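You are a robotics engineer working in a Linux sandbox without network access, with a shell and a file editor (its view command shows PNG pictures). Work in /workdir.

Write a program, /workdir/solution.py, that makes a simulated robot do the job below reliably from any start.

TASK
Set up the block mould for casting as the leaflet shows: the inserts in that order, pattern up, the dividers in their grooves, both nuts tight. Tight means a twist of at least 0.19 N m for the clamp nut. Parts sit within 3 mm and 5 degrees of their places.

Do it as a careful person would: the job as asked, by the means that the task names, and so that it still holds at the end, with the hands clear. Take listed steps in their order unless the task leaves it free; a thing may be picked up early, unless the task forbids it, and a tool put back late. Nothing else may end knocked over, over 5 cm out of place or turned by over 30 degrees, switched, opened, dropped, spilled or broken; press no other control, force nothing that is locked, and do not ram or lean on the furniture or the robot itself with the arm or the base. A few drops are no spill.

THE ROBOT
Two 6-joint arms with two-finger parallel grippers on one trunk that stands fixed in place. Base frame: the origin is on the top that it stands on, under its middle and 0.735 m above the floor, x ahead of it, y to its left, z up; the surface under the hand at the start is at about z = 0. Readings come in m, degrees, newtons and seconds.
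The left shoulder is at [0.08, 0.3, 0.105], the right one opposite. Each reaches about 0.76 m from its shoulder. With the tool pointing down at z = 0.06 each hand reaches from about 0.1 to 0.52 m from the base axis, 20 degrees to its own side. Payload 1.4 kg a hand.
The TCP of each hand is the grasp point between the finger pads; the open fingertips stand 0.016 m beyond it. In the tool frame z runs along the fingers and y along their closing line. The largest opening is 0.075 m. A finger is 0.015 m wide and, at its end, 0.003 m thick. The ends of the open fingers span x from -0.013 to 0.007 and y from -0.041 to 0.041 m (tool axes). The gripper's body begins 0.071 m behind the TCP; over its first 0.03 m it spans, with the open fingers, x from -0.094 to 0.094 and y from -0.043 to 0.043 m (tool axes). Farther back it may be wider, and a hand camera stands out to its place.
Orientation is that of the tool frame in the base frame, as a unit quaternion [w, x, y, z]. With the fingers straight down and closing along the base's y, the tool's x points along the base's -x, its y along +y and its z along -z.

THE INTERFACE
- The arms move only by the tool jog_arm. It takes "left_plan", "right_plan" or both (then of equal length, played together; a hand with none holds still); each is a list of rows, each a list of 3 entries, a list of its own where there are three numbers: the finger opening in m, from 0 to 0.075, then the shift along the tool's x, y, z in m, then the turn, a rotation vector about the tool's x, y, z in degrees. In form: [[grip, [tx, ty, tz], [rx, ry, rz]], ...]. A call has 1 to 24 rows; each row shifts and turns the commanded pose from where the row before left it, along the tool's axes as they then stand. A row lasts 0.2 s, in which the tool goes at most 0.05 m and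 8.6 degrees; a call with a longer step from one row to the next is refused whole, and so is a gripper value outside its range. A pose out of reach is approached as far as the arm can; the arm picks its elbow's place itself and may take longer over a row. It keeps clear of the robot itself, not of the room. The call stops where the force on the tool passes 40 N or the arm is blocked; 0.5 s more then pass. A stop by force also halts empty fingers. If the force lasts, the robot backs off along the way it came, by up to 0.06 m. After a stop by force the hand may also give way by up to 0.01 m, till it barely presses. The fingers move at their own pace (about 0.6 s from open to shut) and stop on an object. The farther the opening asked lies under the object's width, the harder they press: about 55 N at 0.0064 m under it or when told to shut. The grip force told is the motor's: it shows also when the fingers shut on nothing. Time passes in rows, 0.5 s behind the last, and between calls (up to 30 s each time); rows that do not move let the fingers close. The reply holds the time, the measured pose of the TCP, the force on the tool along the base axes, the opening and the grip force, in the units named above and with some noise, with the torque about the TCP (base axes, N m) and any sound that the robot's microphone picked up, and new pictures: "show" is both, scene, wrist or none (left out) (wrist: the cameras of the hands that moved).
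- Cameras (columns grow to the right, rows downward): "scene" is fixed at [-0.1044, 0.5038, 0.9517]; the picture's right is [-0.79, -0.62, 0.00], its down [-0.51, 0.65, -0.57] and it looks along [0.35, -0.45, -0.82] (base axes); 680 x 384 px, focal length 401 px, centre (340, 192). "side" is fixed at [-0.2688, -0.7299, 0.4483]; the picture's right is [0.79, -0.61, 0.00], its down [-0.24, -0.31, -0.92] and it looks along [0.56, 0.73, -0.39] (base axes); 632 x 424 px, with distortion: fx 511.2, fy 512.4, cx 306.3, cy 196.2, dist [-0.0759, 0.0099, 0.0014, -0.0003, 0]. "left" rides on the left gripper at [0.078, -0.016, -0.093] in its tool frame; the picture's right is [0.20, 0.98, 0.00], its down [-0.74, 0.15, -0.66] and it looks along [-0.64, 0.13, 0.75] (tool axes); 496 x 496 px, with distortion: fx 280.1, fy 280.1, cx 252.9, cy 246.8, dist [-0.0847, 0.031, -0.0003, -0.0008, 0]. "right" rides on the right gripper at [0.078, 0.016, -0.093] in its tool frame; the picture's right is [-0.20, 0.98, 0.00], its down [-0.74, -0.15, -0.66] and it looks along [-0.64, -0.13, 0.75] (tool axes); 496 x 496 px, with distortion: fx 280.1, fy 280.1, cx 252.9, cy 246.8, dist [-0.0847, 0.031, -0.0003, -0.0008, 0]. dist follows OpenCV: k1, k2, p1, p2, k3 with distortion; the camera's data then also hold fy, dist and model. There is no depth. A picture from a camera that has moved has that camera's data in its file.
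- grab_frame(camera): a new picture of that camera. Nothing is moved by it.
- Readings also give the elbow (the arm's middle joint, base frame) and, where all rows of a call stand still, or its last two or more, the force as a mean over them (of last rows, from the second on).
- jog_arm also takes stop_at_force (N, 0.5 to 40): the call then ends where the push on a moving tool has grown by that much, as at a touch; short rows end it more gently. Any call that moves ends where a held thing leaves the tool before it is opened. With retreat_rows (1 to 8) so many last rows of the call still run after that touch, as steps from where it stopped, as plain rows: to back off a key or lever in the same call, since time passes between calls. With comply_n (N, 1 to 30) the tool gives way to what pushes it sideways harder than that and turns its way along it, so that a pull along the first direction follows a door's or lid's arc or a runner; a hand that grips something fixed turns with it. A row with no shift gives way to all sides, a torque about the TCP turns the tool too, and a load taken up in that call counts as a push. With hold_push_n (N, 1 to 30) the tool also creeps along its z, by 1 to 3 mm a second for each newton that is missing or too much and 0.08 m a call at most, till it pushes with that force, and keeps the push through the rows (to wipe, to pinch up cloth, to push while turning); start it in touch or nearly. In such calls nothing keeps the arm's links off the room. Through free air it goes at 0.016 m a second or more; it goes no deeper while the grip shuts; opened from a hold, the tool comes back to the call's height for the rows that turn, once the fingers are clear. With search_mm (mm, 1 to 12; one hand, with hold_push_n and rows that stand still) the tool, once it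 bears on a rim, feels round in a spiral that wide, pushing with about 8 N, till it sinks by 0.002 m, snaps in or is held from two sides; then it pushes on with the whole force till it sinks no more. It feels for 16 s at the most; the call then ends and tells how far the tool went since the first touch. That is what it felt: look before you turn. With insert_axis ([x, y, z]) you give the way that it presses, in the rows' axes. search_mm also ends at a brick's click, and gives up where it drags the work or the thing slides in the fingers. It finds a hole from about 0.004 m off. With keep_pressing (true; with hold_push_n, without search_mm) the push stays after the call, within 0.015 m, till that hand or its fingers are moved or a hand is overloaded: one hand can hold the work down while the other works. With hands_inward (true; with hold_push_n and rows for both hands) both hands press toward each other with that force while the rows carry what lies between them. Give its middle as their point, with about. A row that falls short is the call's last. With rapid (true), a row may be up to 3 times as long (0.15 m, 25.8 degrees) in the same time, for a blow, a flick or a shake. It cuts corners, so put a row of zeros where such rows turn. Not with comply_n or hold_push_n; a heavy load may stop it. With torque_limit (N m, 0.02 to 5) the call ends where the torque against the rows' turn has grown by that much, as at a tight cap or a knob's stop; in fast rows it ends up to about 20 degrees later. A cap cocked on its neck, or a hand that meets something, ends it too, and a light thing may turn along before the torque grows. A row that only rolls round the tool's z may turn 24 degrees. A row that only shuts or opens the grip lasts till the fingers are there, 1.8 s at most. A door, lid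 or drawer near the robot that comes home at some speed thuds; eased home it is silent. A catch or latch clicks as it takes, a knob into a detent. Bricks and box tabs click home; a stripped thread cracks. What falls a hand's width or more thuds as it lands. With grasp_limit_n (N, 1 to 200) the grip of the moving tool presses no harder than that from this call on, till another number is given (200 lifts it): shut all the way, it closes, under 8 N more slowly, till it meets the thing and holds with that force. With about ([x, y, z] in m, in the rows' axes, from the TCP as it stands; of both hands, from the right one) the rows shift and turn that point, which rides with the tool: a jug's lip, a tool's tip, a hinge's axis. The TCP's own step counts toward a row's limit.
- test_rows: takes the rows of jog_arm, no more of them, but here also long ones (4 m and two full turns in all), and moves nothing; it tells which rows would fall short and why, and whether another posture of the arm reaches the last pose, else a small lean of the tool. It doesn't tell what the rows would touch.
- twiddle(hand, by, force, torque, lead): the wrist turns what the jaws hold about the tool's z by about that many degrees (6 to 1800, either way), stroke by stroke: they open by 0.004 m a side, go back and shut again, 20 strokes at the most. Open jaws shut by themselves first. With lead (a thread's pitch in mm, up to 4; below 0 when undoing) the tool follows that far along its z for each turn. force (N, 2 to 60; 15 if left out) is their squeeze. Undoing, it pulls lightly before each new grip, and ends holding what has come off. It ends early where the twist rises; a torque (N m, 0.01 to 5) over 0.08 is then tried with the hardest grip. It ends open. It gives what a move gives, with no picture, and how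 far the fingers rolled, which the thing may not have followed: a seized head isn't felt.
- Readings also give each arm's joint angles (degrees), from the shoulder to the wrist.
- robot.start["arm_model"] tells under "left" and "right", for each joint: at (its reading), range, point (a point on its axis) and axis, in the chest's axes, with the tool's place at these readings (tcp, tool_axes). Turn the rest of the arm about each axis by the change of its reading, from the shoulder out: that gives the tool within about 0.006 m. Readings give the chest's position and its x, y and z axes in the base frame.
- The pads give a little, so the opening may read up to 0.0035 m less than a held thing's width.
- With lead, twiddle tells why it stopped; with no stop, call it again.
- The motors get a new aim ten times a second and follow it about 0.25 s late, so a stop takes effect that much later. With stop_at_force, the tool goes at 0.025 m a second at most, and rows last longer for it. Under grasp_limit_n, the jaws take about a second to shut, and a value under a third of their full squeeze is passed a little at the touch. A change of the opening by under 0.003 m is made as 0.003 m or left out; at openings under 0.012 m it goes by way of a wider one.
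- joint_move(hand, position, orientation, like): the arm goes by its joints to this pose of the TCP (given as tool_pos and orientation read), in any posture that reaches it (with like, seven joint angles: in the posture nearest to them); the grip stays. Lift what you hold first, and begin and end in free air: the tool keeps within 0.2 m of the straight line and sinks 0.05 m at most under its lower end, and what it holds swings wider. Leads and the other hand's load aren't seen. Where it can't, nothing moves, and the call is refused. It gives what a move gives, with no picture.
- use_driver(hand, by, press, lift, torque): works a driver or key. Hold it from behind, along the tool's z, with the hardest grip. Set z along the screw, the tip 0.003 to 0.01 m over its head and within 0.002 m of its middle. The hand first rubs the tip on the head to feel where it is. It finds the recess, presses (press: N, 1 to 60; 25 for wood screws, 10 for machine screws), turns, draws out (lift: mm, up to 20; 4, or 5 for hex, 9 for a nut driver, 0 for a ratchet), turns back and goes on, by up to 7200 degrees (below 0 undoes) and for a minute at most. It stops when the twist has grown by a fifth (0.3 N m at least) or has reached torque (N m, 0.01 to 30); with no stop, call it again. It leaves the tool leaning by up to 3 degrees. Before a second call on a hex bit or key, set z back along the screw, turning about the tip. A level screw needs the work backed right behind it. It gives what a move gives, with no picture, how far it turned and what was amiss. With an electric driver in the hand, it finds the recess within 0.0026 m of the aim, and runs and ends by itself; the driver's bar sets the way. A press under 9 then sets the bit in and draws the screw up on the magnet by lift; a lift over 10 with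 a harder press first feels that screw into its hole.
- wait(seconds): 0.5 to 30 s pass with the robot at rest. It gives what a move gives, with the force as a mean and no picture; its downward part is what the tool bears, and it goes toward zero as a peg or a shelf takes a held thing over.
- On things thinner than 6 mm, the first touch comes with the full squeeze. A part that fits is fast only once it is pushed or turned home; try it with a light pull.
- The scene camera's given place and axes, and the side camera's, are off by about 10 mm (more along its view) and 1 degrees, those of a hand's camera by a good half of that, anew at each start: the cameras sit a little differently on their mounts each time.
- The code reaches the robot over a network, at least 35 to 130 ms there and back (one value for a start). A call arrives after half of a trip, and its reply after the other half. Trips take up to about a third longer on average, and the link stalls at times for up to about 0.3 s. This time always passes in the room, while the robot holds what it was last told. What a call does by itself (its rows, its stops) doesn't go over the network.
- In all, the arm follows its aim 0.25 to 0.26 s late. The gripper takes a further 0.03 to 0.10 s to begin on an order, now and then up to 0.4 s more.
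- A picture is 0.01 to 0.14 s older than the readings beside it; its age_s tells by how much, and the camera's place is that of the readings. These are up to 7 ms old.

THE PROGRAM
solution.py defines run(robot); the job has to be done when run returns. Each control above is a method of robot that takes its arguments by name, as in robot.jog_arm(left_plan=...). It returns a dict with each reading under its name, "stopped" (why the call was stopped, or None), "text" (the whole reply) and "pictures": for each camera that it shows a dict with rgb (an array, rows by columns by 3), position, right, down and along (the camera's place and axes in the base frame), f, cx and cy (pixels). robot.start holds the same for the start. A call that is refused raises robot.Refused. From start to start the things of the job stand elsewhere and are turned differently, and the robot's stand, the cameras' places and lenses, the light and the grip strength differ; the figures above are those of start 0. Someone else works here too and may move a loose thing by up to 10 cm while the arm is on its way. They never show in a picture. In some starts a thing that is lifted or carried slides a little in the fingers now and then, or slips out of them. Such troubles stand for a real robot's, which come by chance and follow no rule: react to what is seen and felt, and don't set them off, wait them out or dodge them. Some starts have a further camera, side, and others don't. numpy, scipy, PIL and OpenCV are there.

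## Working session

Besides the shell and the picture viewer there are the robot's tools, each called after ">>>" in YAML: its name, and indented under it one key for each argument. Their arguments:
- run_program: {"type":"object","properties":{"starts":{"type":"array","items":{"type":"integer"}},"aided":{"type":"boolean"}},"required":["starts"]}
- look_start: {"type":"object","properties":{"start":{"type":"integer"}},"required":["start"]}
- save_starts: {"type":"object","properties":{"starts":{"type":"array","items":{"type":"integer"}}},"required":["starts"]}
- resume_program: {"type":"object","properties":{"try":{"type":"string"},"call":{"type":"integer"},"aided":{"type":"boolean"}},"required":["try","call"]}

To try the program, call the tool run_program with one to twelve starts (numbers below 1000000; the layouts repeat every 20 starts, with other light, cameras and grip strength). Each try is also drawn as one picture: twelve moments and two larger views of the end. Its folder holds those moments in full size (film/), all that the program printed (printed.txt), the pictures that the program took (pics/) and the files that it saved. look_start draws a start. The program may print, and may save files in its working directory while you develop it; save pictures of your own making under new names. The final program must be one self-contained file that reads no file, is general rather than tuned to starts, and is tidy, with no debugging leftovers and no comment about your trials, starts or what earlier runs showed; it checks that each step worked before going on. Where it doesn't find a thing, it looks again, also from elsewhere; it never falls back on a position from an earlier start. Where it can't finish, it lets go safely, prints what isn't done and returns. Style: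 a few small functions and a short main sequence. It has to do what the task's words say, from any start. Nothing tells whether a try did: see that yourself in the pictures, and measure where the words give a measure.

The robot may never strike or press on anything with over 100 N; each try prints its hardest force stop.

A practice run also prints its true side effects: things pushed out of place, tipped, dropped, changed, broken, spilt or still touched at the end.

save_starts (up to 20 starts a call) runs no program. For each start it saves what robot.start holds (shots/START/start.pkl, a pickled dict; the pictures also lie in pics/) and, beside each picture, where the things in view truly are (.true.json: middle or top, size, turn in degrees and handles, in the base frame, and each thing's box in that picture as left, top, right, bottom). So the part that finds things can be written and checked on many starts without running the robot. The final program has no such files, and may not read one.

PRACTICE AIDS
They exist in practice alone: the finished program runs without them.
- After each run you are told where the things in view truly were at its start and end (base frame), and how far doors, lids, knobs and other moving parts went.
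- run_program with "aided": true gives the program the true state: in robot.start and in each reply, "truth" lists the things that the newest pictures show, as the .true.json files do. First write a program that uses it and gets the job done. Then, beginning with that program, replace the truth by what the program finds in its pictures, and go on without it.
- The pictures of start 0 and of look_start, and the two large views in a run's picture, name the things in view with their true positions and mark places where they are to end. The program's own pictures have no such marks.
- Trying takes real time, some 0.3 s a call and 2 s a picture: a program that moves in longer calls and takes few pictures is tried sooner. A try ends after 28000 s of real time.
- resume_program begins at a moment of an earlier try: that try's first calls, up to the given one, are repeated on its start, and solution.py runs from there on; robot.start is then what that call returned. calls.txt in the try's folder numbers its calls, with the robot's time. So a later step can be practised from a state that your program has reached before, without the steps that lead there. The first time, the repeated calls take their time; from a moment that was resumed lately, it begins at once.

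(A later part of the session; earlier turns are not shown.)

```bash
cd /workdir; cat src/a_core.py src/b_shapes.py src/c_links.py src/c_parts.py
```

```text
"""Sets up the block mould: inserts, rails, dividers, clamp bars, nuts.

The hand cameras measure every part by matching the edges of its model to the picture.
Lengths are in metres, angles in degrees, poses are 4 x 4 matrices in the base frame.
"""
import contextlib
import itertools

import cv2
import numpy as np
from numpy.linalg import inv, norm
from scipy import ndimage
from scipy.optimize import least_squares, linear_sum_assignment
from scipy.spatial import ConvexHull, cKDTree
from scipy.spatial.transform import Rotation

MM = 0.001
UP = np.array([0.0, 0.0, 1.0])


class Trouble(Exception):
    """A step did not work out."""


# ---------------------------------------------------------------- poses

def shift(x=0.0, y=0.0, z=0.0):
    x, y, z = np.broadcast_arrays(x, y, z)
    pose = np.tile(np.eye(4), x.shape + (1, 1))
    pose[..., :3, 3] = np.stack([x, y, z], -1)
    return pose


def turn(axis, degrees):
    angle = np.radians(degrees)
    i, j = {"x": (1, 2), "y": (2, 0), "z": (0, 1)}[axis]
    pose = np.tile(np.eye(4), np.shape(angle) + (1, 1))
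    pose[..., i, i] = pose[..., j, j] = np.cos(angle)
    pose[..., j, i], pose[..., i, j] = np.sin(angle), -np.sin(angle)
    return pose


def from_step(step):
    """The pose for a shift and a rotation vector."""
    pose = shift(*step[..., :3].T)
    pose[..., :3, :3] = Rotation.from_rotvec(step[..., 3:], degrees=True).as_matrix()
    return pose


def to_step(pose):
    return np.concatenate([pose[..., :3, 3], Rotation.from_matrix(pose[..., :3, :3]).as_rotvec(degrees=True)], -1)


def between(start, end, step):
    """Poses along the straight way, both ends included; a degree counts as a millimetre."""
    way = to_step(inv(start) @ end)
    count = int(max(norm(way[:3]), norm(way[3:]) * MM) / step) + 2
    return start @ from_step(np.linspace(0, 1, count)[:, None] * way)


def carry(pose, points):
    return points @ np.swapaxes(pose[..., :3, :3], -1, -2) + pose[..., None, :3, 3]


def place_of(pose):
    return shift(*pose[:3, 3])


def yaw_of(vector):
    return np.degrees(np.arctan2(vector[1], vector[0]))


def tilt_of(pose):
    return np.degrees(np.arccos(np.clip(pose[..., 2, 2], -1, 1)))


def hand_down(yaw, pitch):
    """Fingers down, the camera behind them as seen along yaw, the tips swung ahead by pitch."""
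    return turn("z", yaw) @ turn("y", 180.0 - np.asarray(pitch))


def spread(x, y, z, about_x, about_y, about_z):
    """Standard deviations of a pose, given in millimetres and degrees."""
    return np.array([x * MM, y * MM, z * MM, about_x, about_y, about_z])


# ---------------------------------------------------------------- shapes (built from millimetres)

class Shape:
    """Convex solids for sight lines and clearance, and the lines that show in a picture."""

    def __init__(self, planes=(), dots=(), edges=(), drums=()):
        self.planes = np.reshape(planes, (-1, 14, 4))
        self.dots = np.reshape(dots, (-1, 3))
        self.edges = np.reshape(edges, (-1, 2, 3))
        self.drums = np.reshape(drums, (-1, 3, 3))

    def __add__(self, other):
        return Shape(*map(np.concatenate, zip(vars(self).values(), vars(other).values())))

    def at(self, pose):
        drums = np.concatenate([carry(pose, self.drums[:, :2]), self.drums[:, 2:]], 1)
        return Shape(self.planes @ inv(pose), carry(pose, self.dots), carry(pose, self.edges), drums)

    def bare(self):
        return Shape(self.planes, self.dots)

    def near(self, point, reach):
        heights = self.planes[..., :3] @ point + self.planes[..., 3]
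        return Shape(self.planes[heights.max(-1) < reach], self.dots[norm(self.dots - point, axis=1) < reach])

    def lines_from(self, eye):
        """The short pieces of all edges and of the drums' outlines."""
        lines = [self.edges]
        for bottom, top, (radius, _, _) in self.drums:
            axis = (top - bottom) / norm(top - bottom)
            side = np.cross(axis, eye - bottom)
            sine = min(radius / norm(side), 1.0)
            side /= norm(side)
            for sign in (-1, 1):
                out = radius * (sign * side * np.sqrt(1 - sine ** 2) + np.cross(side, axis) * sine)
                lines.append(pieces(bottom + out, top + out, 2 * MM))
        return np.concatenate(lines)

    def distance(self, points):
        """How far points lie outside the solids (negative: inside)."""
        heights = points @ self.planes[..., :3].reshape(-1, 3).T + self.planes[..., 3].ravel()
        return heights.reshape(points.shape[:-1] + self.planes.shape[:2]).max(-1).min(-1, initial=1.0)

    def hides(self, eye, points, margin):
        """Which points lie behind the solids, these grown by the margin."""
        start = self.planes[..., :3] @ eye + self.planes[..., 3] - margin
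        rate = np.einsum("nc,mkc->nmk", points - eye, self.planes[..., :3])
        crossing = -start / np.where(rate == 0, 1e-12, rate)
        enter = np.where(rate < 0, crossing, 0.0).max(-1)
        leave = np.where(rate >= 0, crossing, 1.0).min(-1)
        return (np.maximum(enter, 0.0) < np.minimum(leave, 1.0)).any(-1)


def pieces(start, end, length):
    points = np.linspace(start, end, max(2, int(norm(end - start) / length)) + 1)
    return np.stack([points[:-1], points[1:]], 1)


def line(*corners, length=3):
    corners = np.array(corners, float) * MM
    return Shape(edges=np.concatenate([pieces(a, b, length * MM) for a, b in zip(corners, corners[1:])]))


def rectangle(xs, ys, z, length=3):
    return line(*[(xs[i], ys[j], z) for i, j in ((0, 0), (1, 0), (1, 1), (0, 1), (0, 0))], length=length)


def circle(x, y, z, radius):
    angles = np.linspace(0, 2 * np.pi, int(2 * radius) + 7)
    points = np.c_[x + radius * np.cos(angles), y + radius * np.sin(angles), np.full(len(angles), z)] * MM
    return Shape(edges=np.stack([points[:-1], points[1:]], 1))


def solid(corners, spacing=8):
    """The convex hull of the corners, with dots along its ridges."""
    hull = ConvexHull(np.array(corners, float) * MM)
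    planes = np.unique(hull.equations.round(7) + 0.0, axis=0)
    if len(planes) > 14: raise ValueError(len(planes))  #dev
    touching = np.abs(hull.points @ planes[:, :3].T + planes[:, 3]) < 1e-6
    ridges = [pieces(hull.points[i], hull.points[j], spacing * MM) for i, j in itertools.combinations(hull.vertices, 2)
              if (touching[i] & touching[j]).sum() > 1]
    return Shape(np.resize(planes, (14, 4)), np.unique(np.concatenate(ridges).reshape(-1, 3).round(6), axis=0))


def box(xs, ys, zs, length=3):
    uprights = [line((x, y, zs[0]), (x, y, zs[1]), length=length) for x in xs for y in ys]
    rims = [rectangle(xs, ys, z, length) for z in zs]
    return sum(uprights + rims, solid(list(itertools.product(xs, ys, zs)), 3 * length))


def drum(x, y, zs, radius, sides=12):
    angles = np.arange(sides) * 2 * np.pi / sides
    body = solid([(x + radius * np.cos(a), y + radius * np.sin(a), z) for a in angles for z in zs])
    return body + Shape(drums=np.array([(x, y, zs[0]), (x, y, zs[1]), (radius, 0, 0)]) * MM)


# ---------------------------------------------------------------- the arm's geometry

SHOULDER_OUT, SHOULDER_UP = 0.02, 0.105
UPPER_ARM, FOREARM, FOREARM_BEND, WRIST_LINK = 0.264, 0.25225, 13.76, 0.074
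WRIST_TO_TOOL = shift(0.044, 0.0, 0.1663)


def link_poses(joints, foot):
    """Shoulder, elbow, wrist and tool for joint angles (swing, three bends, lean, roll)."""
    swing, lift, bend, pitch, lean, roll = np.moveaxis(joints, -1, 0)
    shoulder = shift(*foot, SHOULDER_UP) @ turn("z", swing) @ shift(SHOULDER_OUT) @ turn("y", lift)
    elbow = shoulder @ shift(z=UPPER_ARM) @ turn("y", bend - FOREARM_BEND)
    wrist = elbow @ shift(z=FOREARM) @ turn("y", pitch + FOREARM_BEND) @ shift(z=WRIST_LINK)
    return shoulder, elbow, wrist, wrist @ turn("x", lean) @ turn("z", roll) @ WRIST_TO_TOOL


def joints_for(tool, foot):
    """The joint angles for tool poses; NaN where the arm is too short."""
    wrist = tool @ inv(WRIST_TO_TOOL)
    x, y, z = np.moveaxis(wrist[..., :3, 3] - [*foot, SHOULDER_UP], -1, 0)
    swing = np.degrees(np.arctan2(y, x))
    axes = turn("z", -swing) @ wrist
    total = np.arctan2(axes[..., 0, 2], axes[..., 2, 2]) % (2 * np.pi)
    out = np.hypot(x, y) - SHOULDER_OUT - WRIST_LINK * np.sin(total)
    z = z - WRIST_LINK * np.cos(total)
    with np.errstate(invalid="ignore"):
        knee = np.arccos((out ** 2 + z ** 2 - UPPER_ARM ** 2 - FOREARM ** 2) / (2 * UPPER_ARM * FOREARM))
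    lift = np.arctan2(out, z) - np.arctan2(FOREARM * np.sin(knee), UPPER_ARM + FOREARM * np.cos(knee))
    bend = knee + np.radians(FOREARM_BEND)
    lean = -np.arcsin(np.clip(axes[..., 1, 2], -1, 1))
    roll = np.arctan2(axes[..., 1, 0], axes[..., 1, 1])
    return np.degrees(np.stack([np.radians(swing), lift, bend, total - lift - bend, lean, roll], -1))


# ---------------------------------------------------------------- the mould's parts and the hand

POST_X, POST_Y, STUD_TOP = 38, 101, 60
POCKETS_Y, GROOVES_Y = (56, 0, -56), (84, 28, -28, -84)
RACK_X, RACK_Y = -70, (-215, -260, -305, -350)
PLATE_TOP, BOARD_TOP = 21.5 * MM, 9.5 * MM


def plate_shape():
    shape = box((-70, 70), (-125, 125), (-12, 0), 5) + line((-54, -125, 0), (-54, 125, 0), length=5)
    for y in POCKETS_Y:
        shape += rectangle((-25, 25), (y - 25, y + 25), 0, 4)
    for x, y in itertools.product((-POST_X, POST_X), (-POST_Y, 0, POST_Y)):
        shape += drum(x, y, (0, 49 if y else STUD_TOP - 1), 3, 6)
    return shape


def insert_shape():
    return box((-24.5, 24.5), (-24.5, 24.5), (0, 17.8), 2)


def rail_shape():
    """The holes lie on the y axis; the grooves open toward -x."""
    outline = [(9, 113), (-13, 113)]
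    for y in GROOVES_Y:
        outline += [(-13, y + 3.5), (-7.5, y + 3.5), (-7.5, y - 3.5), (-13, y - 3.5)]
    outline += [(-13, -113), (9, -113), (9, 113)]
    shape = box((-13, 9), (-113, 113), (0, 40)).bare()
    for z in (0, 40):
        shape += line(*[(x, y, z) for x, y in outline])
        shape += sum((circle(0, y, z, 3.7) for y in (-POST_Y, 0, POST_Y)), Shape())
    return sum((line((x, y, 0), (x, y, 40), length=4) for x, y in outline[1:] if x != -7.5), shape)


def bar_shape():
    holes = [circle(0, y, z, 3.7) for y in (-POST_Y, 0, POST_Y) for z in (0, 8)]
    return sum(holes, box((-12, 12), (-113, 113), (0, 8)))


def divider_shape():
    return box((-30, 30), (-3, 3), (0, 40), 2)


def nut_shape():
    rims = [circle(0, 0, z, radius) for z, radius in ((0, 8), (5, 13.1), (16, 13.1), (0, 3), (16, 3))]
    return sum(rims, drum(0, 0, (0, 5), 8) + drum(0, 0, (5, 16), 13.1))


def finger_shape():
    """The finger on the +y side, its pad at y = 0."""
    levels = [(16, -6, 2.7), (-11, -31, 7.4), (-43, -62, 21), (-71, -94, 27)]
    corners = [[(x, y, z) for x in (4.5, far) for y in (0, thick)] for z, far, thick in levels]
    outline = line((4.5, 0, 16), (4.5, 2.7, 16), (4.5, 7.4, -10.8), (4.5, 17.9, -36), length=1.5)
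    outline += line((-6, 0, 16), (-8.8, 0, 13), (-16.5, 0, 5), (-35.3, 1.1, -16), length=1.5)
    return outline + solid(sum(corners[:2], []), 5) + solid(sum(corners[1:], []), 10)


def fittings_shape():
    """The dividers' rack and the battens for the bars, which are fixed to the work board."""
    rack = [box((RACK_X - 25, RACK_X + 25), (y + side - 3, y + side + 3), (-12, 0), 4) for y in RACK_Y for side in (-7, 7)]
    battens = [box((25, 135), (y - 5, y + 5), (-12, -4), 5) for y in (-370, -230)]
    return sum(rack + battens, Shape()).bare()


PLATE, FITTINGS, FINGER = plate_shape(), fittings_shape(), finger_shape()
SLAB, STRIP = box((-160, 200), (-450, 450), (-21, -12), 10), box((-70, -54), (-125, 125), (-12, 0))
FINGERTIP, PADS = shift(-0.75 * MM, 0, 16 * MM), shift(-2.5 * MM, 0, 9 * MM)
PITCHES = (-30, -20, -10, 0, 7, 14, 21, 28, 35, 42)
MIRROR = np.diag([1.0, -1.0, 1.0, 1.0])
PALM = box((-94, 12), (-65, 65), (-110, -60), 8).bare()
WRIST = box((-80, -8), (-36, 36), (-200, -110), 10).bare()
CAMERA_BODY = box((-20, 20), (-20, 20), (-25, 2), 5).bare()


def hand_shape(opening):
    finger = FINGER.at(shift(y=opening / 2))
    return PALM + finger + finger.at(MIRROR)


def grasps(yaws, heights, offsets=(0,), pitches=PITCHES, leans=(), point=FINGERTIP, middle=0, penalty=0):
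    """Hand poses in a part's frame with a point of the fingers at a height, and what speaks against each."""
    attitudes = [(pitch, 0) for pitch in pitches] + [(0, lean) for lean in leans]
    yaw, height, offset, pitch, lean = np.array([(*spot, *attitude) for spot in itertools.product(yaws, heights, offsets)
                                                 for attitude in attitudes]).T
    height = height + 5 * np.abs(np.sin(np.radians(pitch))) * (point is FINGERTIP)
    spots = shift(middle * MM, 0, height * MM) @ turn("z", yaw) @ shift(offset * MM)
    awkward = np.abs(offset) / 30 + np.minimum(((pitch - 3) / 20) ** 2, 9) + np.abs(lean) * 0.7
    return spots @ hand_down(0, pitch) @ turn("x", lean) @ inv(point), awkward + penalty


def marks(spots, z):
    """For points in the holes and grooves of a top face: a point on the face before, the point, one behind."""
    return np.array([[(x + aside, y + along, z) for along in (-6.5, inside, 6.5)]
                     for x, y in spots for aside in (-1, 1) for inside in (-2, 0, 2)]) * MM


class Kind:
    """A sort of loose part: its shape and colours, how it can lie, how it is held and how far it sinks in."""

    def __init__(self, name, count, shape, colours, twins, holds, width, sink, squeeze=200, leans=(0,), marks=None):
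        self.name, self.count, self.shape, self.colours, self.twins = name, count, shape, colours, np.array(twins)
        self.grasps, self.awkward = map(np.concatenate, zip(*holds))
        self.width, self.sink, self.squeeze = width * MM, sink * MM, squeeze
        self.middle = shift(*(shape.dots.min(0) + shape.dots.max(0)) / 2)
        self.length, self.marks = np.ptp(shape.dots, axis=0).max(), marks
        self.rests = [self.leaning(lean) for lean in leans]

    def leaning(self, degrees):
        """The part on the floor, its middle over the origin."""
        pose = turn("y", degrees) @ inv(self.middle)
        return shift(z=-carry(pose, self.shape.dots)[:, 2].min()) @ pose


# Colours are polygons over log(red / green) and log(blue / green).
PINK = [(0.3, 0.3), (0.85, 0.3), (0.85, -0.05), (0.7, -0.25), (0.3, -0.03)]
GREEN = [(-1.2, -0.15), (-0.2, -0.15), (-0.12, -1.6), (-1.2, -1.6)]
BLUE = [(-1.2, 0.1), (-0.3, 0.1), (-0.25, 0.8), (-1.2, 0.8)]
BROWN = [(0.37, -0.3), (0.8, -0.4), (1.2, -0.9), (1.2, -1.9), (0.6, -1.9), (0.42, -0.8)]
RED = [(0.75, 0.0), (2.5, 0.2), (2.5, -0.9), (1.3, -0.8), (0.8, -0.3)]
BRASS = [(-0.1, -0.3), (0.06, -0.33), (0.28, -0.68), (0.42, -1.1), (0.55, -1.9), (0.1, -1.9)]

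TOO_AWKWARD = 6  # such a grasp will do to move a part, but not to seat it
SAME, HALF_TURN, QUARTERS, ALL_ROUND = np.eye(4), turn("z", 180), (0, 90, 180, 270), range(0, 360, 15)
ALONG, HOLES = (-60, -42, -14, 0, 14, 42, 60), [(0, y) for y in (-POST_Y, 0, POST_Y)]
DRAWN_BACK = (-38, -28, -14, 0)
SIDEWAYS = tuple(side + lean for side in (-90, 90) for lean in (-39, -32, -22, 0, 22, 32, 39))
INSERTS = [Kind(name + " insert", 1, insert_shape(), colours, turn("z", QUARTERS), width=49, sink=4, squeeze=22,
                holds=[grasps(QUARTERS, [7]), grasps(QUARTERS, [9], (-14, 0, 14), DRAWN_BACK, penalty=TOO_AWKWARD)])
           for name, colours in (("flower", PINK), ("pyramid", GREEN), ("ring", BLUE))]
RAIL = Kind("rail", 2, rail_shape(), BROWN, [SAME], width=22, sink=STUD_TOP,
            holds=[grasps((90, 270), [21], ALONG, leans=(-20, -10, 10, 20), middle=-2)],
            marks=marks(HOLES + [(-10, y) for y in GROOVES_Y], 40))
DIVIDER = Kind("divider", 4, divider_shape(), None, [SAME, HALF_TURN], width=6, sink=40, holds=[grasps((0, 180), [27])])
BAR = Kind("clamp bar", 2, bar_shape(), RED, [SAME, HALF_TURN], width=24, sink=STUD_TOP - 40,
           holds=[grasps((90, 270), [1], ALONG, leans=(-10, 10))], marks=marks(HOLES, 8))
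BAR.rests.append(shift(z=8 * MM) @ BAR.rests[0])
NUT = Kind("nut", 2, nut_shape(), BRASS, turn("z", ALL_ROUND), width=26.5, sink=STUD_TOP - 48, leans=(0, 44, 90),
           holds=[grasps(ALL_ROUND, [11.5], pitches=PITCHES + SIDEWAYS, point=PADS),
                  grasps(ALL_ROUND, [13], [-4], DRAWN_BACK, point=PADS, penalty=TOO_AWKWARD),
                  grasps(ALL_ROUND, (4, 18), pitches=SIDEWAYS, point=PADS, penalty=TOO_AWKWARD)])
KINDS = INSERTS + [RAIL, DIVIDER, BAR, NUT]
```

```bash
cd /workdir; cat src/d_view.py; cat dev/devlog.py; cat lg.sh build.py
```

```text
# ---------------------------------------------------------------- pictures

SIZE = 544
FAINT_EDGE = 0.025


class View:
    """A hand-camera picture, freed of distortion, with the camera's pose and the hand in front of it."""

    def __init__(self, picture, camera, hand, grey=0.0):
        self.camera, self.hand, self.focal, self.located = camera, hand, picture["f"], False
        lens = np.array([[picture["f"], 0, picture["cx"]], [0, picture.get("fy", picture["f"]), picture["cy"]], [0, 0, 1]])
        plain = np.array([[self.focal, 0, SIZE / 2], [0, self.focal, SIZE / 2], [0, 0, 1]])
        source, _ = cv2.initUndistortRectifyMap(lens, np.array(picture.get("dist", np.zeros(5))), None, plain,
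                                                (SIZE, SIZE), cv2.CV_32FC2)
        rgb = cv2.remap(np.float32(picture["rgb"]), source, None, cv2.INTER_CUBIC, borderMode=cv2.BORDER_REPLICATE)
        self.rgb = np.maximum(rgb, 0)
        self.inside = np.zeros((SIZE, SIZE), bool)
        self.inside[3:-3, 3:-3] = ((source > 3) & (source < np.array(picture["rgb"].shape[1::-1]) - 4)).all(-1)[3:-3, 3:-3]
        self.tones = np.log(self.rgb + 12)
        levels = np.log(cv2.GaussianBlur(self.rgb, None, 0.9) + 2)
        self.chroma = levels[..., ::2] - levels[..., 1:2] - grey
        self.free = self.inside.copy()
        for planes in hand.planes:
            self.free &= ~self.covered_by(hand.dots[Shape(planes).distance(hand.dots) < 1e-5], 2)
        smooth = cv2.GaussianBlur(self.tones, None, 0.8)
        slope = (cv2.Scharr(smooth, -1, 1, 0) + 1j * cv2.Scharr(smooth, -1, 0, 1)) / 32
        heading = (slope ** 2).mean(-1)
        heading *= self.inside / (cv2.dilate(np.abs(heading), np.ones((3, 3))) + FAINT_EDGE ** 2)
        self.headings = np.dstack([heading.real, heading.imag]).astype(np.float32)

    @property
    def eye(self):
        return self.camera[:3, 3]

    def move(self, motion):
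        self.camera, self.hand = motion @ self.camera, self.hand.at(motion)

    def pixels(self, points):
        local = carry(inv(self.camera), points)
        return local[..., :2] / np.maximum(local[..., 2:], 0.01) * self.focal + SIZE / 2

    def points_at(self, pixels, height):
        """Where the sight lines through pixels come down to a height."""
        rays = (pixels - SIZE / 2) / self.focal @ self.camera[:3, :2].T + self.camera[:3, 2]
        return self.eye + rays * (height - self.eye[2]) / np.minimum(rays[..., 2:], -0.01)

    def covered_by(self, points, grown=0):
        mask = np.zeros((SIZE, SIZE), np.uint8)
        cv2.fillConvexPoly(mask, cv2.convexHull(np.int32(self.pixels(points) * 8)), 1, shift=3)
        return cv2.dilate(mask, np.ones((2 * grown + 1,) * 2)) > 0

    def tint(self, colours):
        """Where the picture has one of the colours."""
        table = cv2.fillPoly(np.zeros((SIZE, SIZE), np.uint8), [np.int32(np.multiply(colours, 100) + SIZE / 2)], 1)
        return np.float32(look_up(table, self.chroma * 100 + SIZE / 2) * (self.rgb.max(-1) > 12) * self.inside)

    def shows(self, points, hiders=Shape()):
        ahead = (points - self.eye) @ self.camera[:3, 2] > 0.02
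        seen = ahead & look_up(self.inside, self.pixels(points))
        seen[seen] = ~(self.hand + hiders).hides(self.eye, points[seen], 0.6 * MM)
        return seen

    def lines(self, shape, hiders=Shape()):
        """The pieces of a shape's edges that this picture can show."""
        lines = shape.lines_from(self.eye)
        lines = lines[self.shows(lines.mean(1), hiders)]
        lines = lines[~shape.hides(self.eye, lines.mean(1), -0.15 * MM)]
        return lines[norm(np.diff(self.pixels(lines), axis=1)[:, 0], axis=1) > 0.8]

    def crossings(self, lines):
        """Middles and normals of line pieces in the picture."""
        ends = self.pixels(lines)
        along = ends[..., 1, :] - ends[..., 0, :]
        return ends.mean(-2), along[..., ::-1] * [1, -1] / (norm(along, axis=-1, keepdims=True) + 1e-9)

    def edges_near(self, middles, normals, reach):
        """Offsets along the normals to the nearest clear edge, and its strength."""
        offsets = np.arange(-reach - 2, reach + 2.1, 0.5)
        across = middles[:, None] + offsets[:, None] * normals[:, None]
        along = (normals[:, ::-1] * [1, -1])[:, None]
        profile = sum(cv2.remap(self.tones, np.float32(across + k * along), None, cv2.INTER_CUBIC) for k in range(-2, 3))
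        slope = norm(ndimage.gaussian_filter1d(profile, 1.5, axis=1, order=1), axis=2) * 2 / 5 / np.sqrt(3)
        before, here, after = slope[:, 2:-4], slope[:, 3:-3], slope[:, 4:-2]
        merit = ((here > before) & (here >= after)) * here / (here + FAINT_EDGE) / (1 + (offsets[3:-3] / reach) ** 2)
        best = np.arange(len(merit)), merit.argmax(1)
        bend = np.minimum(before - 2 * here + after, -1e-9)[best]
        return offsets[3:-3][best[1]] + 0.25 * (before - after)[best] / bend, here[best] * (merit[best] > 0)


def look_up(image, pixels):
    column, row = np.moveaxis(np.clip(np.rint(pixels), 0, SIZE - 1).astype(int), -1, 0)
    return image[row, column]


# ---------------------------------------------------------------- matching a model to a picture

def rarity(lines):
    """Weights that let the few lines across a long part count nearly as much as the many along it."""
    ways = np.diff(lines, axis=1)[:, 0]
    ways /= norm(ways, axis=1, keepdims=True)
    weights = ((np.abs(ways @ ways.T) > 0.8).sum(1) + 8.0) ** -0.75
    return weights / weights.sum()


class Match:
    """The motion that brings a shape onto its edges in a picture, within a spread about a pivot."""

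    def __init__(self, view, shape, pivot, spread, hiders=Shape(), tint=None):
        self.view, self.pivot, self.spread = view, pivot, spread
        self.step, self.count, self.share, self.doubt = np.zeros(6), 0, 0.0, spread
        lines = view.lines(shape, hiders)
        if len(lines) >= 12:
            self.search(lines, shape.dots[view.shows(shape.dots, hiders)], tint)
        for reaches in ((2.5, 2.0), (1.5, 1.5, 1.5)):
            lines = carry(inv(self.motion), view.lines(shape.at(self.motion), hiders))
            for reach in reaches if len(lines) >= 12 else ():
                self.refine(lines, reach)

    @property
    def motion(self):
        return self.motions(self.step)

    def motions(self, steps):
        """Steps are counted in standard deviations."""
        return self.pivot @ from_step(steps * self.spread) @ inv(self.pivot)

    def moved(self, steps, lines):
        return carry(self.motions(steps), lines.reshape(-1, 3)).reshape(steps.shape[:-1] + lines.shape)

    def search(self, lines, dots, tint):
        """Draws ever closer crowds of poses round those that lie best on edges and on the part's colour."""
        view, random = self.view, np.random.default_rng(0)
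        lines = lines[np.argsort(random.exponential(size=len(lines)) / rarity(lines))[:140]]
        dots, weights = dots[random.permutation(len(dots))[:60]], rarity(lines)
        tint = None if tint is None else cv2.GaussianBlur(tint, None, 1)

        def ranked(steps, blur):
            middles, normals = view.crossings(self.moved(steps, lines))
            headings = look_up(cv2.GaussianBlur(view.headings, None, blur), middles)
            nx, ny = np.moveaxis(normals, -1, 0)
            score = np.maximum(headings[..., 0] * (nx * nx - ny * ny) + headings[..., 1] * 2 * nx * ny, 0) @ weights
            if tint is not None and len(dots):
                score += 0.5 * look_up(tint, view.pixels(self.moved(steps, dots))).mean(1)
            return steps[np.argsort(0.002 * (steps ** 2).sum(1) - score)]

        steps = np.r_[[np.zeros(6)], random.normal(size=(1200, 6))]
        for _ in range(9):
            scatter = np.median(norm(view.pixels(self.moved(steps[:100], lines[:, 0])).std(0), axis=-1))
            best = ranked(steps, np.clip(scatter / 4, 0.7, 3.0))[:20]
            if scatter < 1.2:
                break
            noise = random.multivariate_normal(np.zeros(6), np.cov(best.T) + 1e-6 * np.eye(6), 300)
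            steps = np.r_[best[random.integers(0, 20, 300) * random.integers(1, 21, 300) // 20] + 0.7 * noise, best]
        slides = np.linspace(-4, 4, 81)[:, None, None] * np.eye(6)[:3]
        self.step = ranked(best[0] + slides.reshape(-1, 6), 0.7)[0]

    def refine(self, lines, reach):
        middles, normals = self.view.crossings(self.moved(self.step + np.r_[[np.zeros(6)], 0.01 * np.eye(6)], lines))
        offsets, strength = self.view.edges_near(middles[0], normals[0], reach)
        rates = ((middles[1:] - middles[0]) * normals[0]).sum(-1).T / 0.01
        change = np.zeros(6)
        for scale in (reach / 2, reach / 3, reach / 4):
            misses = offsets - rates @ change
            weights = strength ** 2 / (strength ** 2 + FAINT_EDGE ** 2) / (1 + (misses / scale) ** 2)
            stiffness = rates.T * weights @ rates + np.eye(6)
            change = np.linalg.solve(stiffness, rates.T * weights @ offsets - self.step)
        self.step = self.step + change
        found = (np.abs(offsets - rates @ change) < 0.7) & (strength > 0.4 * FAINT_EDGE)
        self.count, self.share = found.sum(), found @ rarity(lines)
        self.doubt = np.sqrt(np.diag(inv(stiffness))) * self.spread


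def slide_to_marks(view, kind, pose):
    """How far a long part has to slide along itself for its holes and grooves to stand out most."""
    slides = np.arange(-30, 31) * MM
    pixels = view.pixels(carry(pose @ shift(y=slides), kind.marks.reshape(-1, 3))).reshape(len(slides), -1, 3, 2)
    before, inside, behind = np.moveaxis(look_up(cv2.GaussianBlur(view.tones, None, 0.8), pixels), 2, 0)
    contrast = np.minimum(norm(inside - before, axis=-1), norm(inside - behind, axis=-1)) - norm(before - behind, axis=-1) / 2
    score = (np.clip(contrast, 0, 0.4) * look_up(view.free, pixels).all(-1)).sum(1)
    clear = score.max() > 1.3 * score[np.abs(slides) < 1.5 * MM].max() + 0.8
    return slides[score > 0.95 * score.max()].mean() if clear else 0.0


def measure(view, kind, pose, doubt, hiders=Shape(), pivot=None):
    """The pose near a guess at which a part best fits the picture, and how well it fits (0 to 1)."""
    tint = view.tint(kind.colours) if kind.colours else None
    pivot = pose @ kind.middle if pivot is None else pivot
    match = Match(view, kind.shape.at(pose), pivot, doubt, hiders, tint)
    pose = match.motion @ pose
    slide = 0.0 if kind.marks is None else slide_to_marks(view, kind, pose)
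    if slide:
        slid = pose @ shift(y=slide)
        other = Match(view, kind.shape.at(slid), pivot, np.minimum(doubt, spread(1, 1, 1, 1, 1, 1)), hiders, tint)
        DEV.log("    slide %.0f %.2f %.2f" % (slide * 1e3, match.share, other.share))  #dev
        if other.share > match.share - 0.02:
            match, pose = other, other.motion @ slid
    DEV.match(view, kind.name, match, kind.shape.at(pose), hiders)  #dev
    if tint is None:
        return pose, match.share
    dots = carry(pose, kind.shape.dots)
    body = view.covered_by(dots) & view.free
    halo = view.covered_by(dots, 5) & view.free
    overlap = tint[body].sum() / (body.sum() + tint[halo & ~body].sum() + 1)
    return pose, np.sqrt(match.share * overlap) * min(1, look_up(view.inside, view.pixels(dots)).mean() / 0.7)
import pickle,time
class Dev:
    def __init__(s): s.views=[];s.f=None;s.robot=None;s.tag=''
    def log(s,*a):
        if s.f is None: s.f=open('log.txt','w')
        print(*a,file=s.f,flush=True)
    def view(s,arm,view,picture):
        p={k:v for k,v in picture.items() if k!='rgb'}
        view.n=len(s.views)
        cv2.imwrite('v%03d.png'%view.n,picture['rgb'][...,::-1])
        s.views.append(dict(n=view.n,side=arm.side,picture=p,camera=view.camera.copy(),pose=arm.pose,joints=arm.joints,reading=arm.reading,opening=arm.opening,tag=s.tag,plate=s.cell and s.cell.plate,base=s.base,grey=arm.grey,parts=[(KINDS.index(p.kind),p.pose,p.placed) for p in (s.cell.parts if s.cell else [])],truth=s.truth,time=arm.reply['time_s'],errors=arm.errors.copy(),matches=[]))
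        view.rec=s.views[-1]
    quiet=False;truth=None
    frame=np.eye(4);cell=None;base=None
    def true(s,part,ref=None):
        if not s.truth or s.cell is None or s.cell.plate is None: return ''
        ts=[t for t in s.truth if KN.get(t['name']) is part.kind]
        if not ts: return 'TRUE ?'
        F=s.cell.plate@inv(shift(*s.base['centre'][:2],PLATE_TOP)@turn('z',s.base['yaw']+90))
        cs=carry(F,np.array([t['centre'] for t in ts]));i=norm(cs-part.middle,axis=1).argmin();t=ts[i]
        ref=part.pose if ref is None else ref
        c=(ref@part.kind.middle)[:3,3]+[0,0,.0006*(part.kind in INSERTS)]
        yaw=yaw_of((inv(F)@ref)[:,0]);per={RAIL:360,BAR:180,DIVIDER:180}.get(part.kind,90)
        return 'TRUE %s tilt %s'%((s.cell.plate[:3,:3].T@(cs[i]-c)*1e3).round(1),t.get('tilt'))+('' if part.kind is NUT else ' dyaw %.1f'%((t['yaw']-90-yaw+per/2)%per-per/2))
    def ready(s,cell):
        s.log('PLATE',cell.plate[:3,3],yaw_of(cell.plate[:,0]),s.base and s.base['centre'])
        keep,s.truth=s.truth,s.robot.start.get('truth')
        for p in sorted(cell.parts,key=lambda p:p.kind.name): s.log('KNOWN',p.kind.name,'%.2f tilt %.0f'%(p.fit,tilt_of(p.pose)),s.true(p))
        s.truth=keep;s.save(cell,'0 ready')
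    def match(s,view,name,m,shape,hiders):
        if s.quiet or not hasattr(view,'rec') or 'run' in view.rec: return
        L=view.lines(shape,hiders)
        view.rec['matches'].append((name,view.pixels(L.mean(1)).astype(np.float32) if len(L) else np.zeros((0,2)),m.share))
        s.log('   v%d %s n%d %.2f'%(view.n,name,m.count,m.share),m.step*m.spread*U,'+-',m.doubt*U)
    def save(s,cell,name):
        st=dict(plate=cell.plate,parts=[(KINDS.index(p.kind),p.pose,p.fit,p.placed) for p in cell.parts],arms=[{k:v for k,v in vars(a).items() if k not in('robot',)} for a in cell.arms],extra={k:v for k,v in vars(cell).items() if k not in('plate','parts','arms','hold','working')},working=cell.working and cell.arms.index(cell.working))
        pickle.dump(st,open('ck%d.pkl'%s.robot.calls,'wb'));s.log('CHECKPOINT',name,'call',s.robot.calls,'t',max(a.reply['time_s'] for a in cell.arms))
    def restore(s,robot,path):
        st=pickle.load(open(path,'rb'));c=Cell.__new__(Cell);c.plate=st['plate'];c.parts=[];c.arms=[];vars(c).update(st['extra'])
        for k,pose,fit,placed in st['parts']:
            c.parts.append(Part(KINDS[k],pose,fit));c.parts[-1].placed=placed
        for d in st['arms']:
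            a=Arm.__new__(Arm);vars(a).update(d);a.robot=robot;c.arms.append(a)
        c.hold=None;c.working=None if st['working'] is None else c.arms[st['working']];s.cell=c
        for a in c.arms: a.note(robot.start)
        return c
    def jog(s,arm,rows,options):
        r=arm.reply
        if r['stopped'] or set(options)-{'grasp_limit_n','torque_limit'}: s.log('  jog',arm.side,len(rows),{k:(np.round(v,2).tolist()) for k,v in options.items()},'F',r[arm.side+'_contact_force'],'t',r['time_s'],'|',r['stopped'],' / '.join(l for l in r['text'].splitlines() if not l.startswith(('left_','right_','time_s','chest','truth')))[:500])
        if 'sound' in r['text'] or 'heard' in r['text']: s.log('  SOUND',[l for l in r['text'].splitlines() if 'sound' in l or 'heard' in l])
        if 'out of reach' in r['text']: s.log('  OUT OF REACH',arm.side,arm.joints,[l[55:170] for l in r['text'].splitlines() if 'out of reach' in l])
    def take(s,truth):
        s.truth=truth;s.base=next((t for t in truth if t['name']=='mould base'),s.base)
    def dump(s): pickle.dump(s.views,open('views.pkl','wb'))
DEV=Dev()
np.set_printoptions(precision=2,suppress=True,linewidth=170)
U=np.array([1e3,1e3,1e3,1,1,1])
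class Counter:
    def __init__(s,robot): s._r=robot;s.calls=0;s.start=robot.start;s.Refused=robot.Refused;robot.start.get('truth') and (DEV.take(robot.start['truth']),pickle.dump(robot.start['truth'],open('truth.pkl','wb')))
    def __getattr__(s,n):
        f=getattr(s._r,n)
        def g(**k):
            s.calls+=1;r=f(**k)
            if r.get('truth'): DEV.take(r['truth'])
            return r
        return g
KN={'flower insert':INSERTS[0],'pyramid insert':INSERTS[1],'ring insert':INSERTS[2],'grooved rail':RAIL,'clamp bar':BAR,'clamp nut':NUT,'divider':DIVIDER}
#!/bin/bash
# lg.sh run from-regex grep-regex lines
sed -n "/${2:-PLAN}/,\$p" runs/$1/log.txt | grep -E "${3:-.}" | sed -E 's/ +/ /g; s/\[ /\[/g; s/ \]/\]/g; s/([0-9]\.[0-9])[0-9]+( |\]|$)/\1\2/g; s/ \+- .*//' | cut -c1-${W:-130} | head -${4:-60}
"""build.py [dev main file | final]"""
import sys,glob,re
arg=sys.argv[1] if len(sys.argv)>1 else None
files=sorted(glob.glob('src/[a-y]_*.py'))
s=''.join(open(f).read() for f in files)
if arg=='final':
    s+=open('src/z_main.py').read()
    s=''.join(l for l in s.splitlines(True) if '#dev' not in l)
else:
    s+=open('src/z_main.py').read() if glob.glob('src/z_main.py') else ''
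    s+='\n'+open('dev/devlog.py').read()
    if arg: s+='\n'+open(arg).read()
    s+='''
_run=run
def run(robot):
    robot=DEV.robot=Counter(robot)
    try: _run(robot)
    except Exception:
        import traceback;DEV.log(traceback.format_exc());print('EXC')
    finally: DEV.dump()
'''
open('solution.py','w').write(s)
compile(s,'solution.py','exec');print(len(s.splitlines()),'lines')
```

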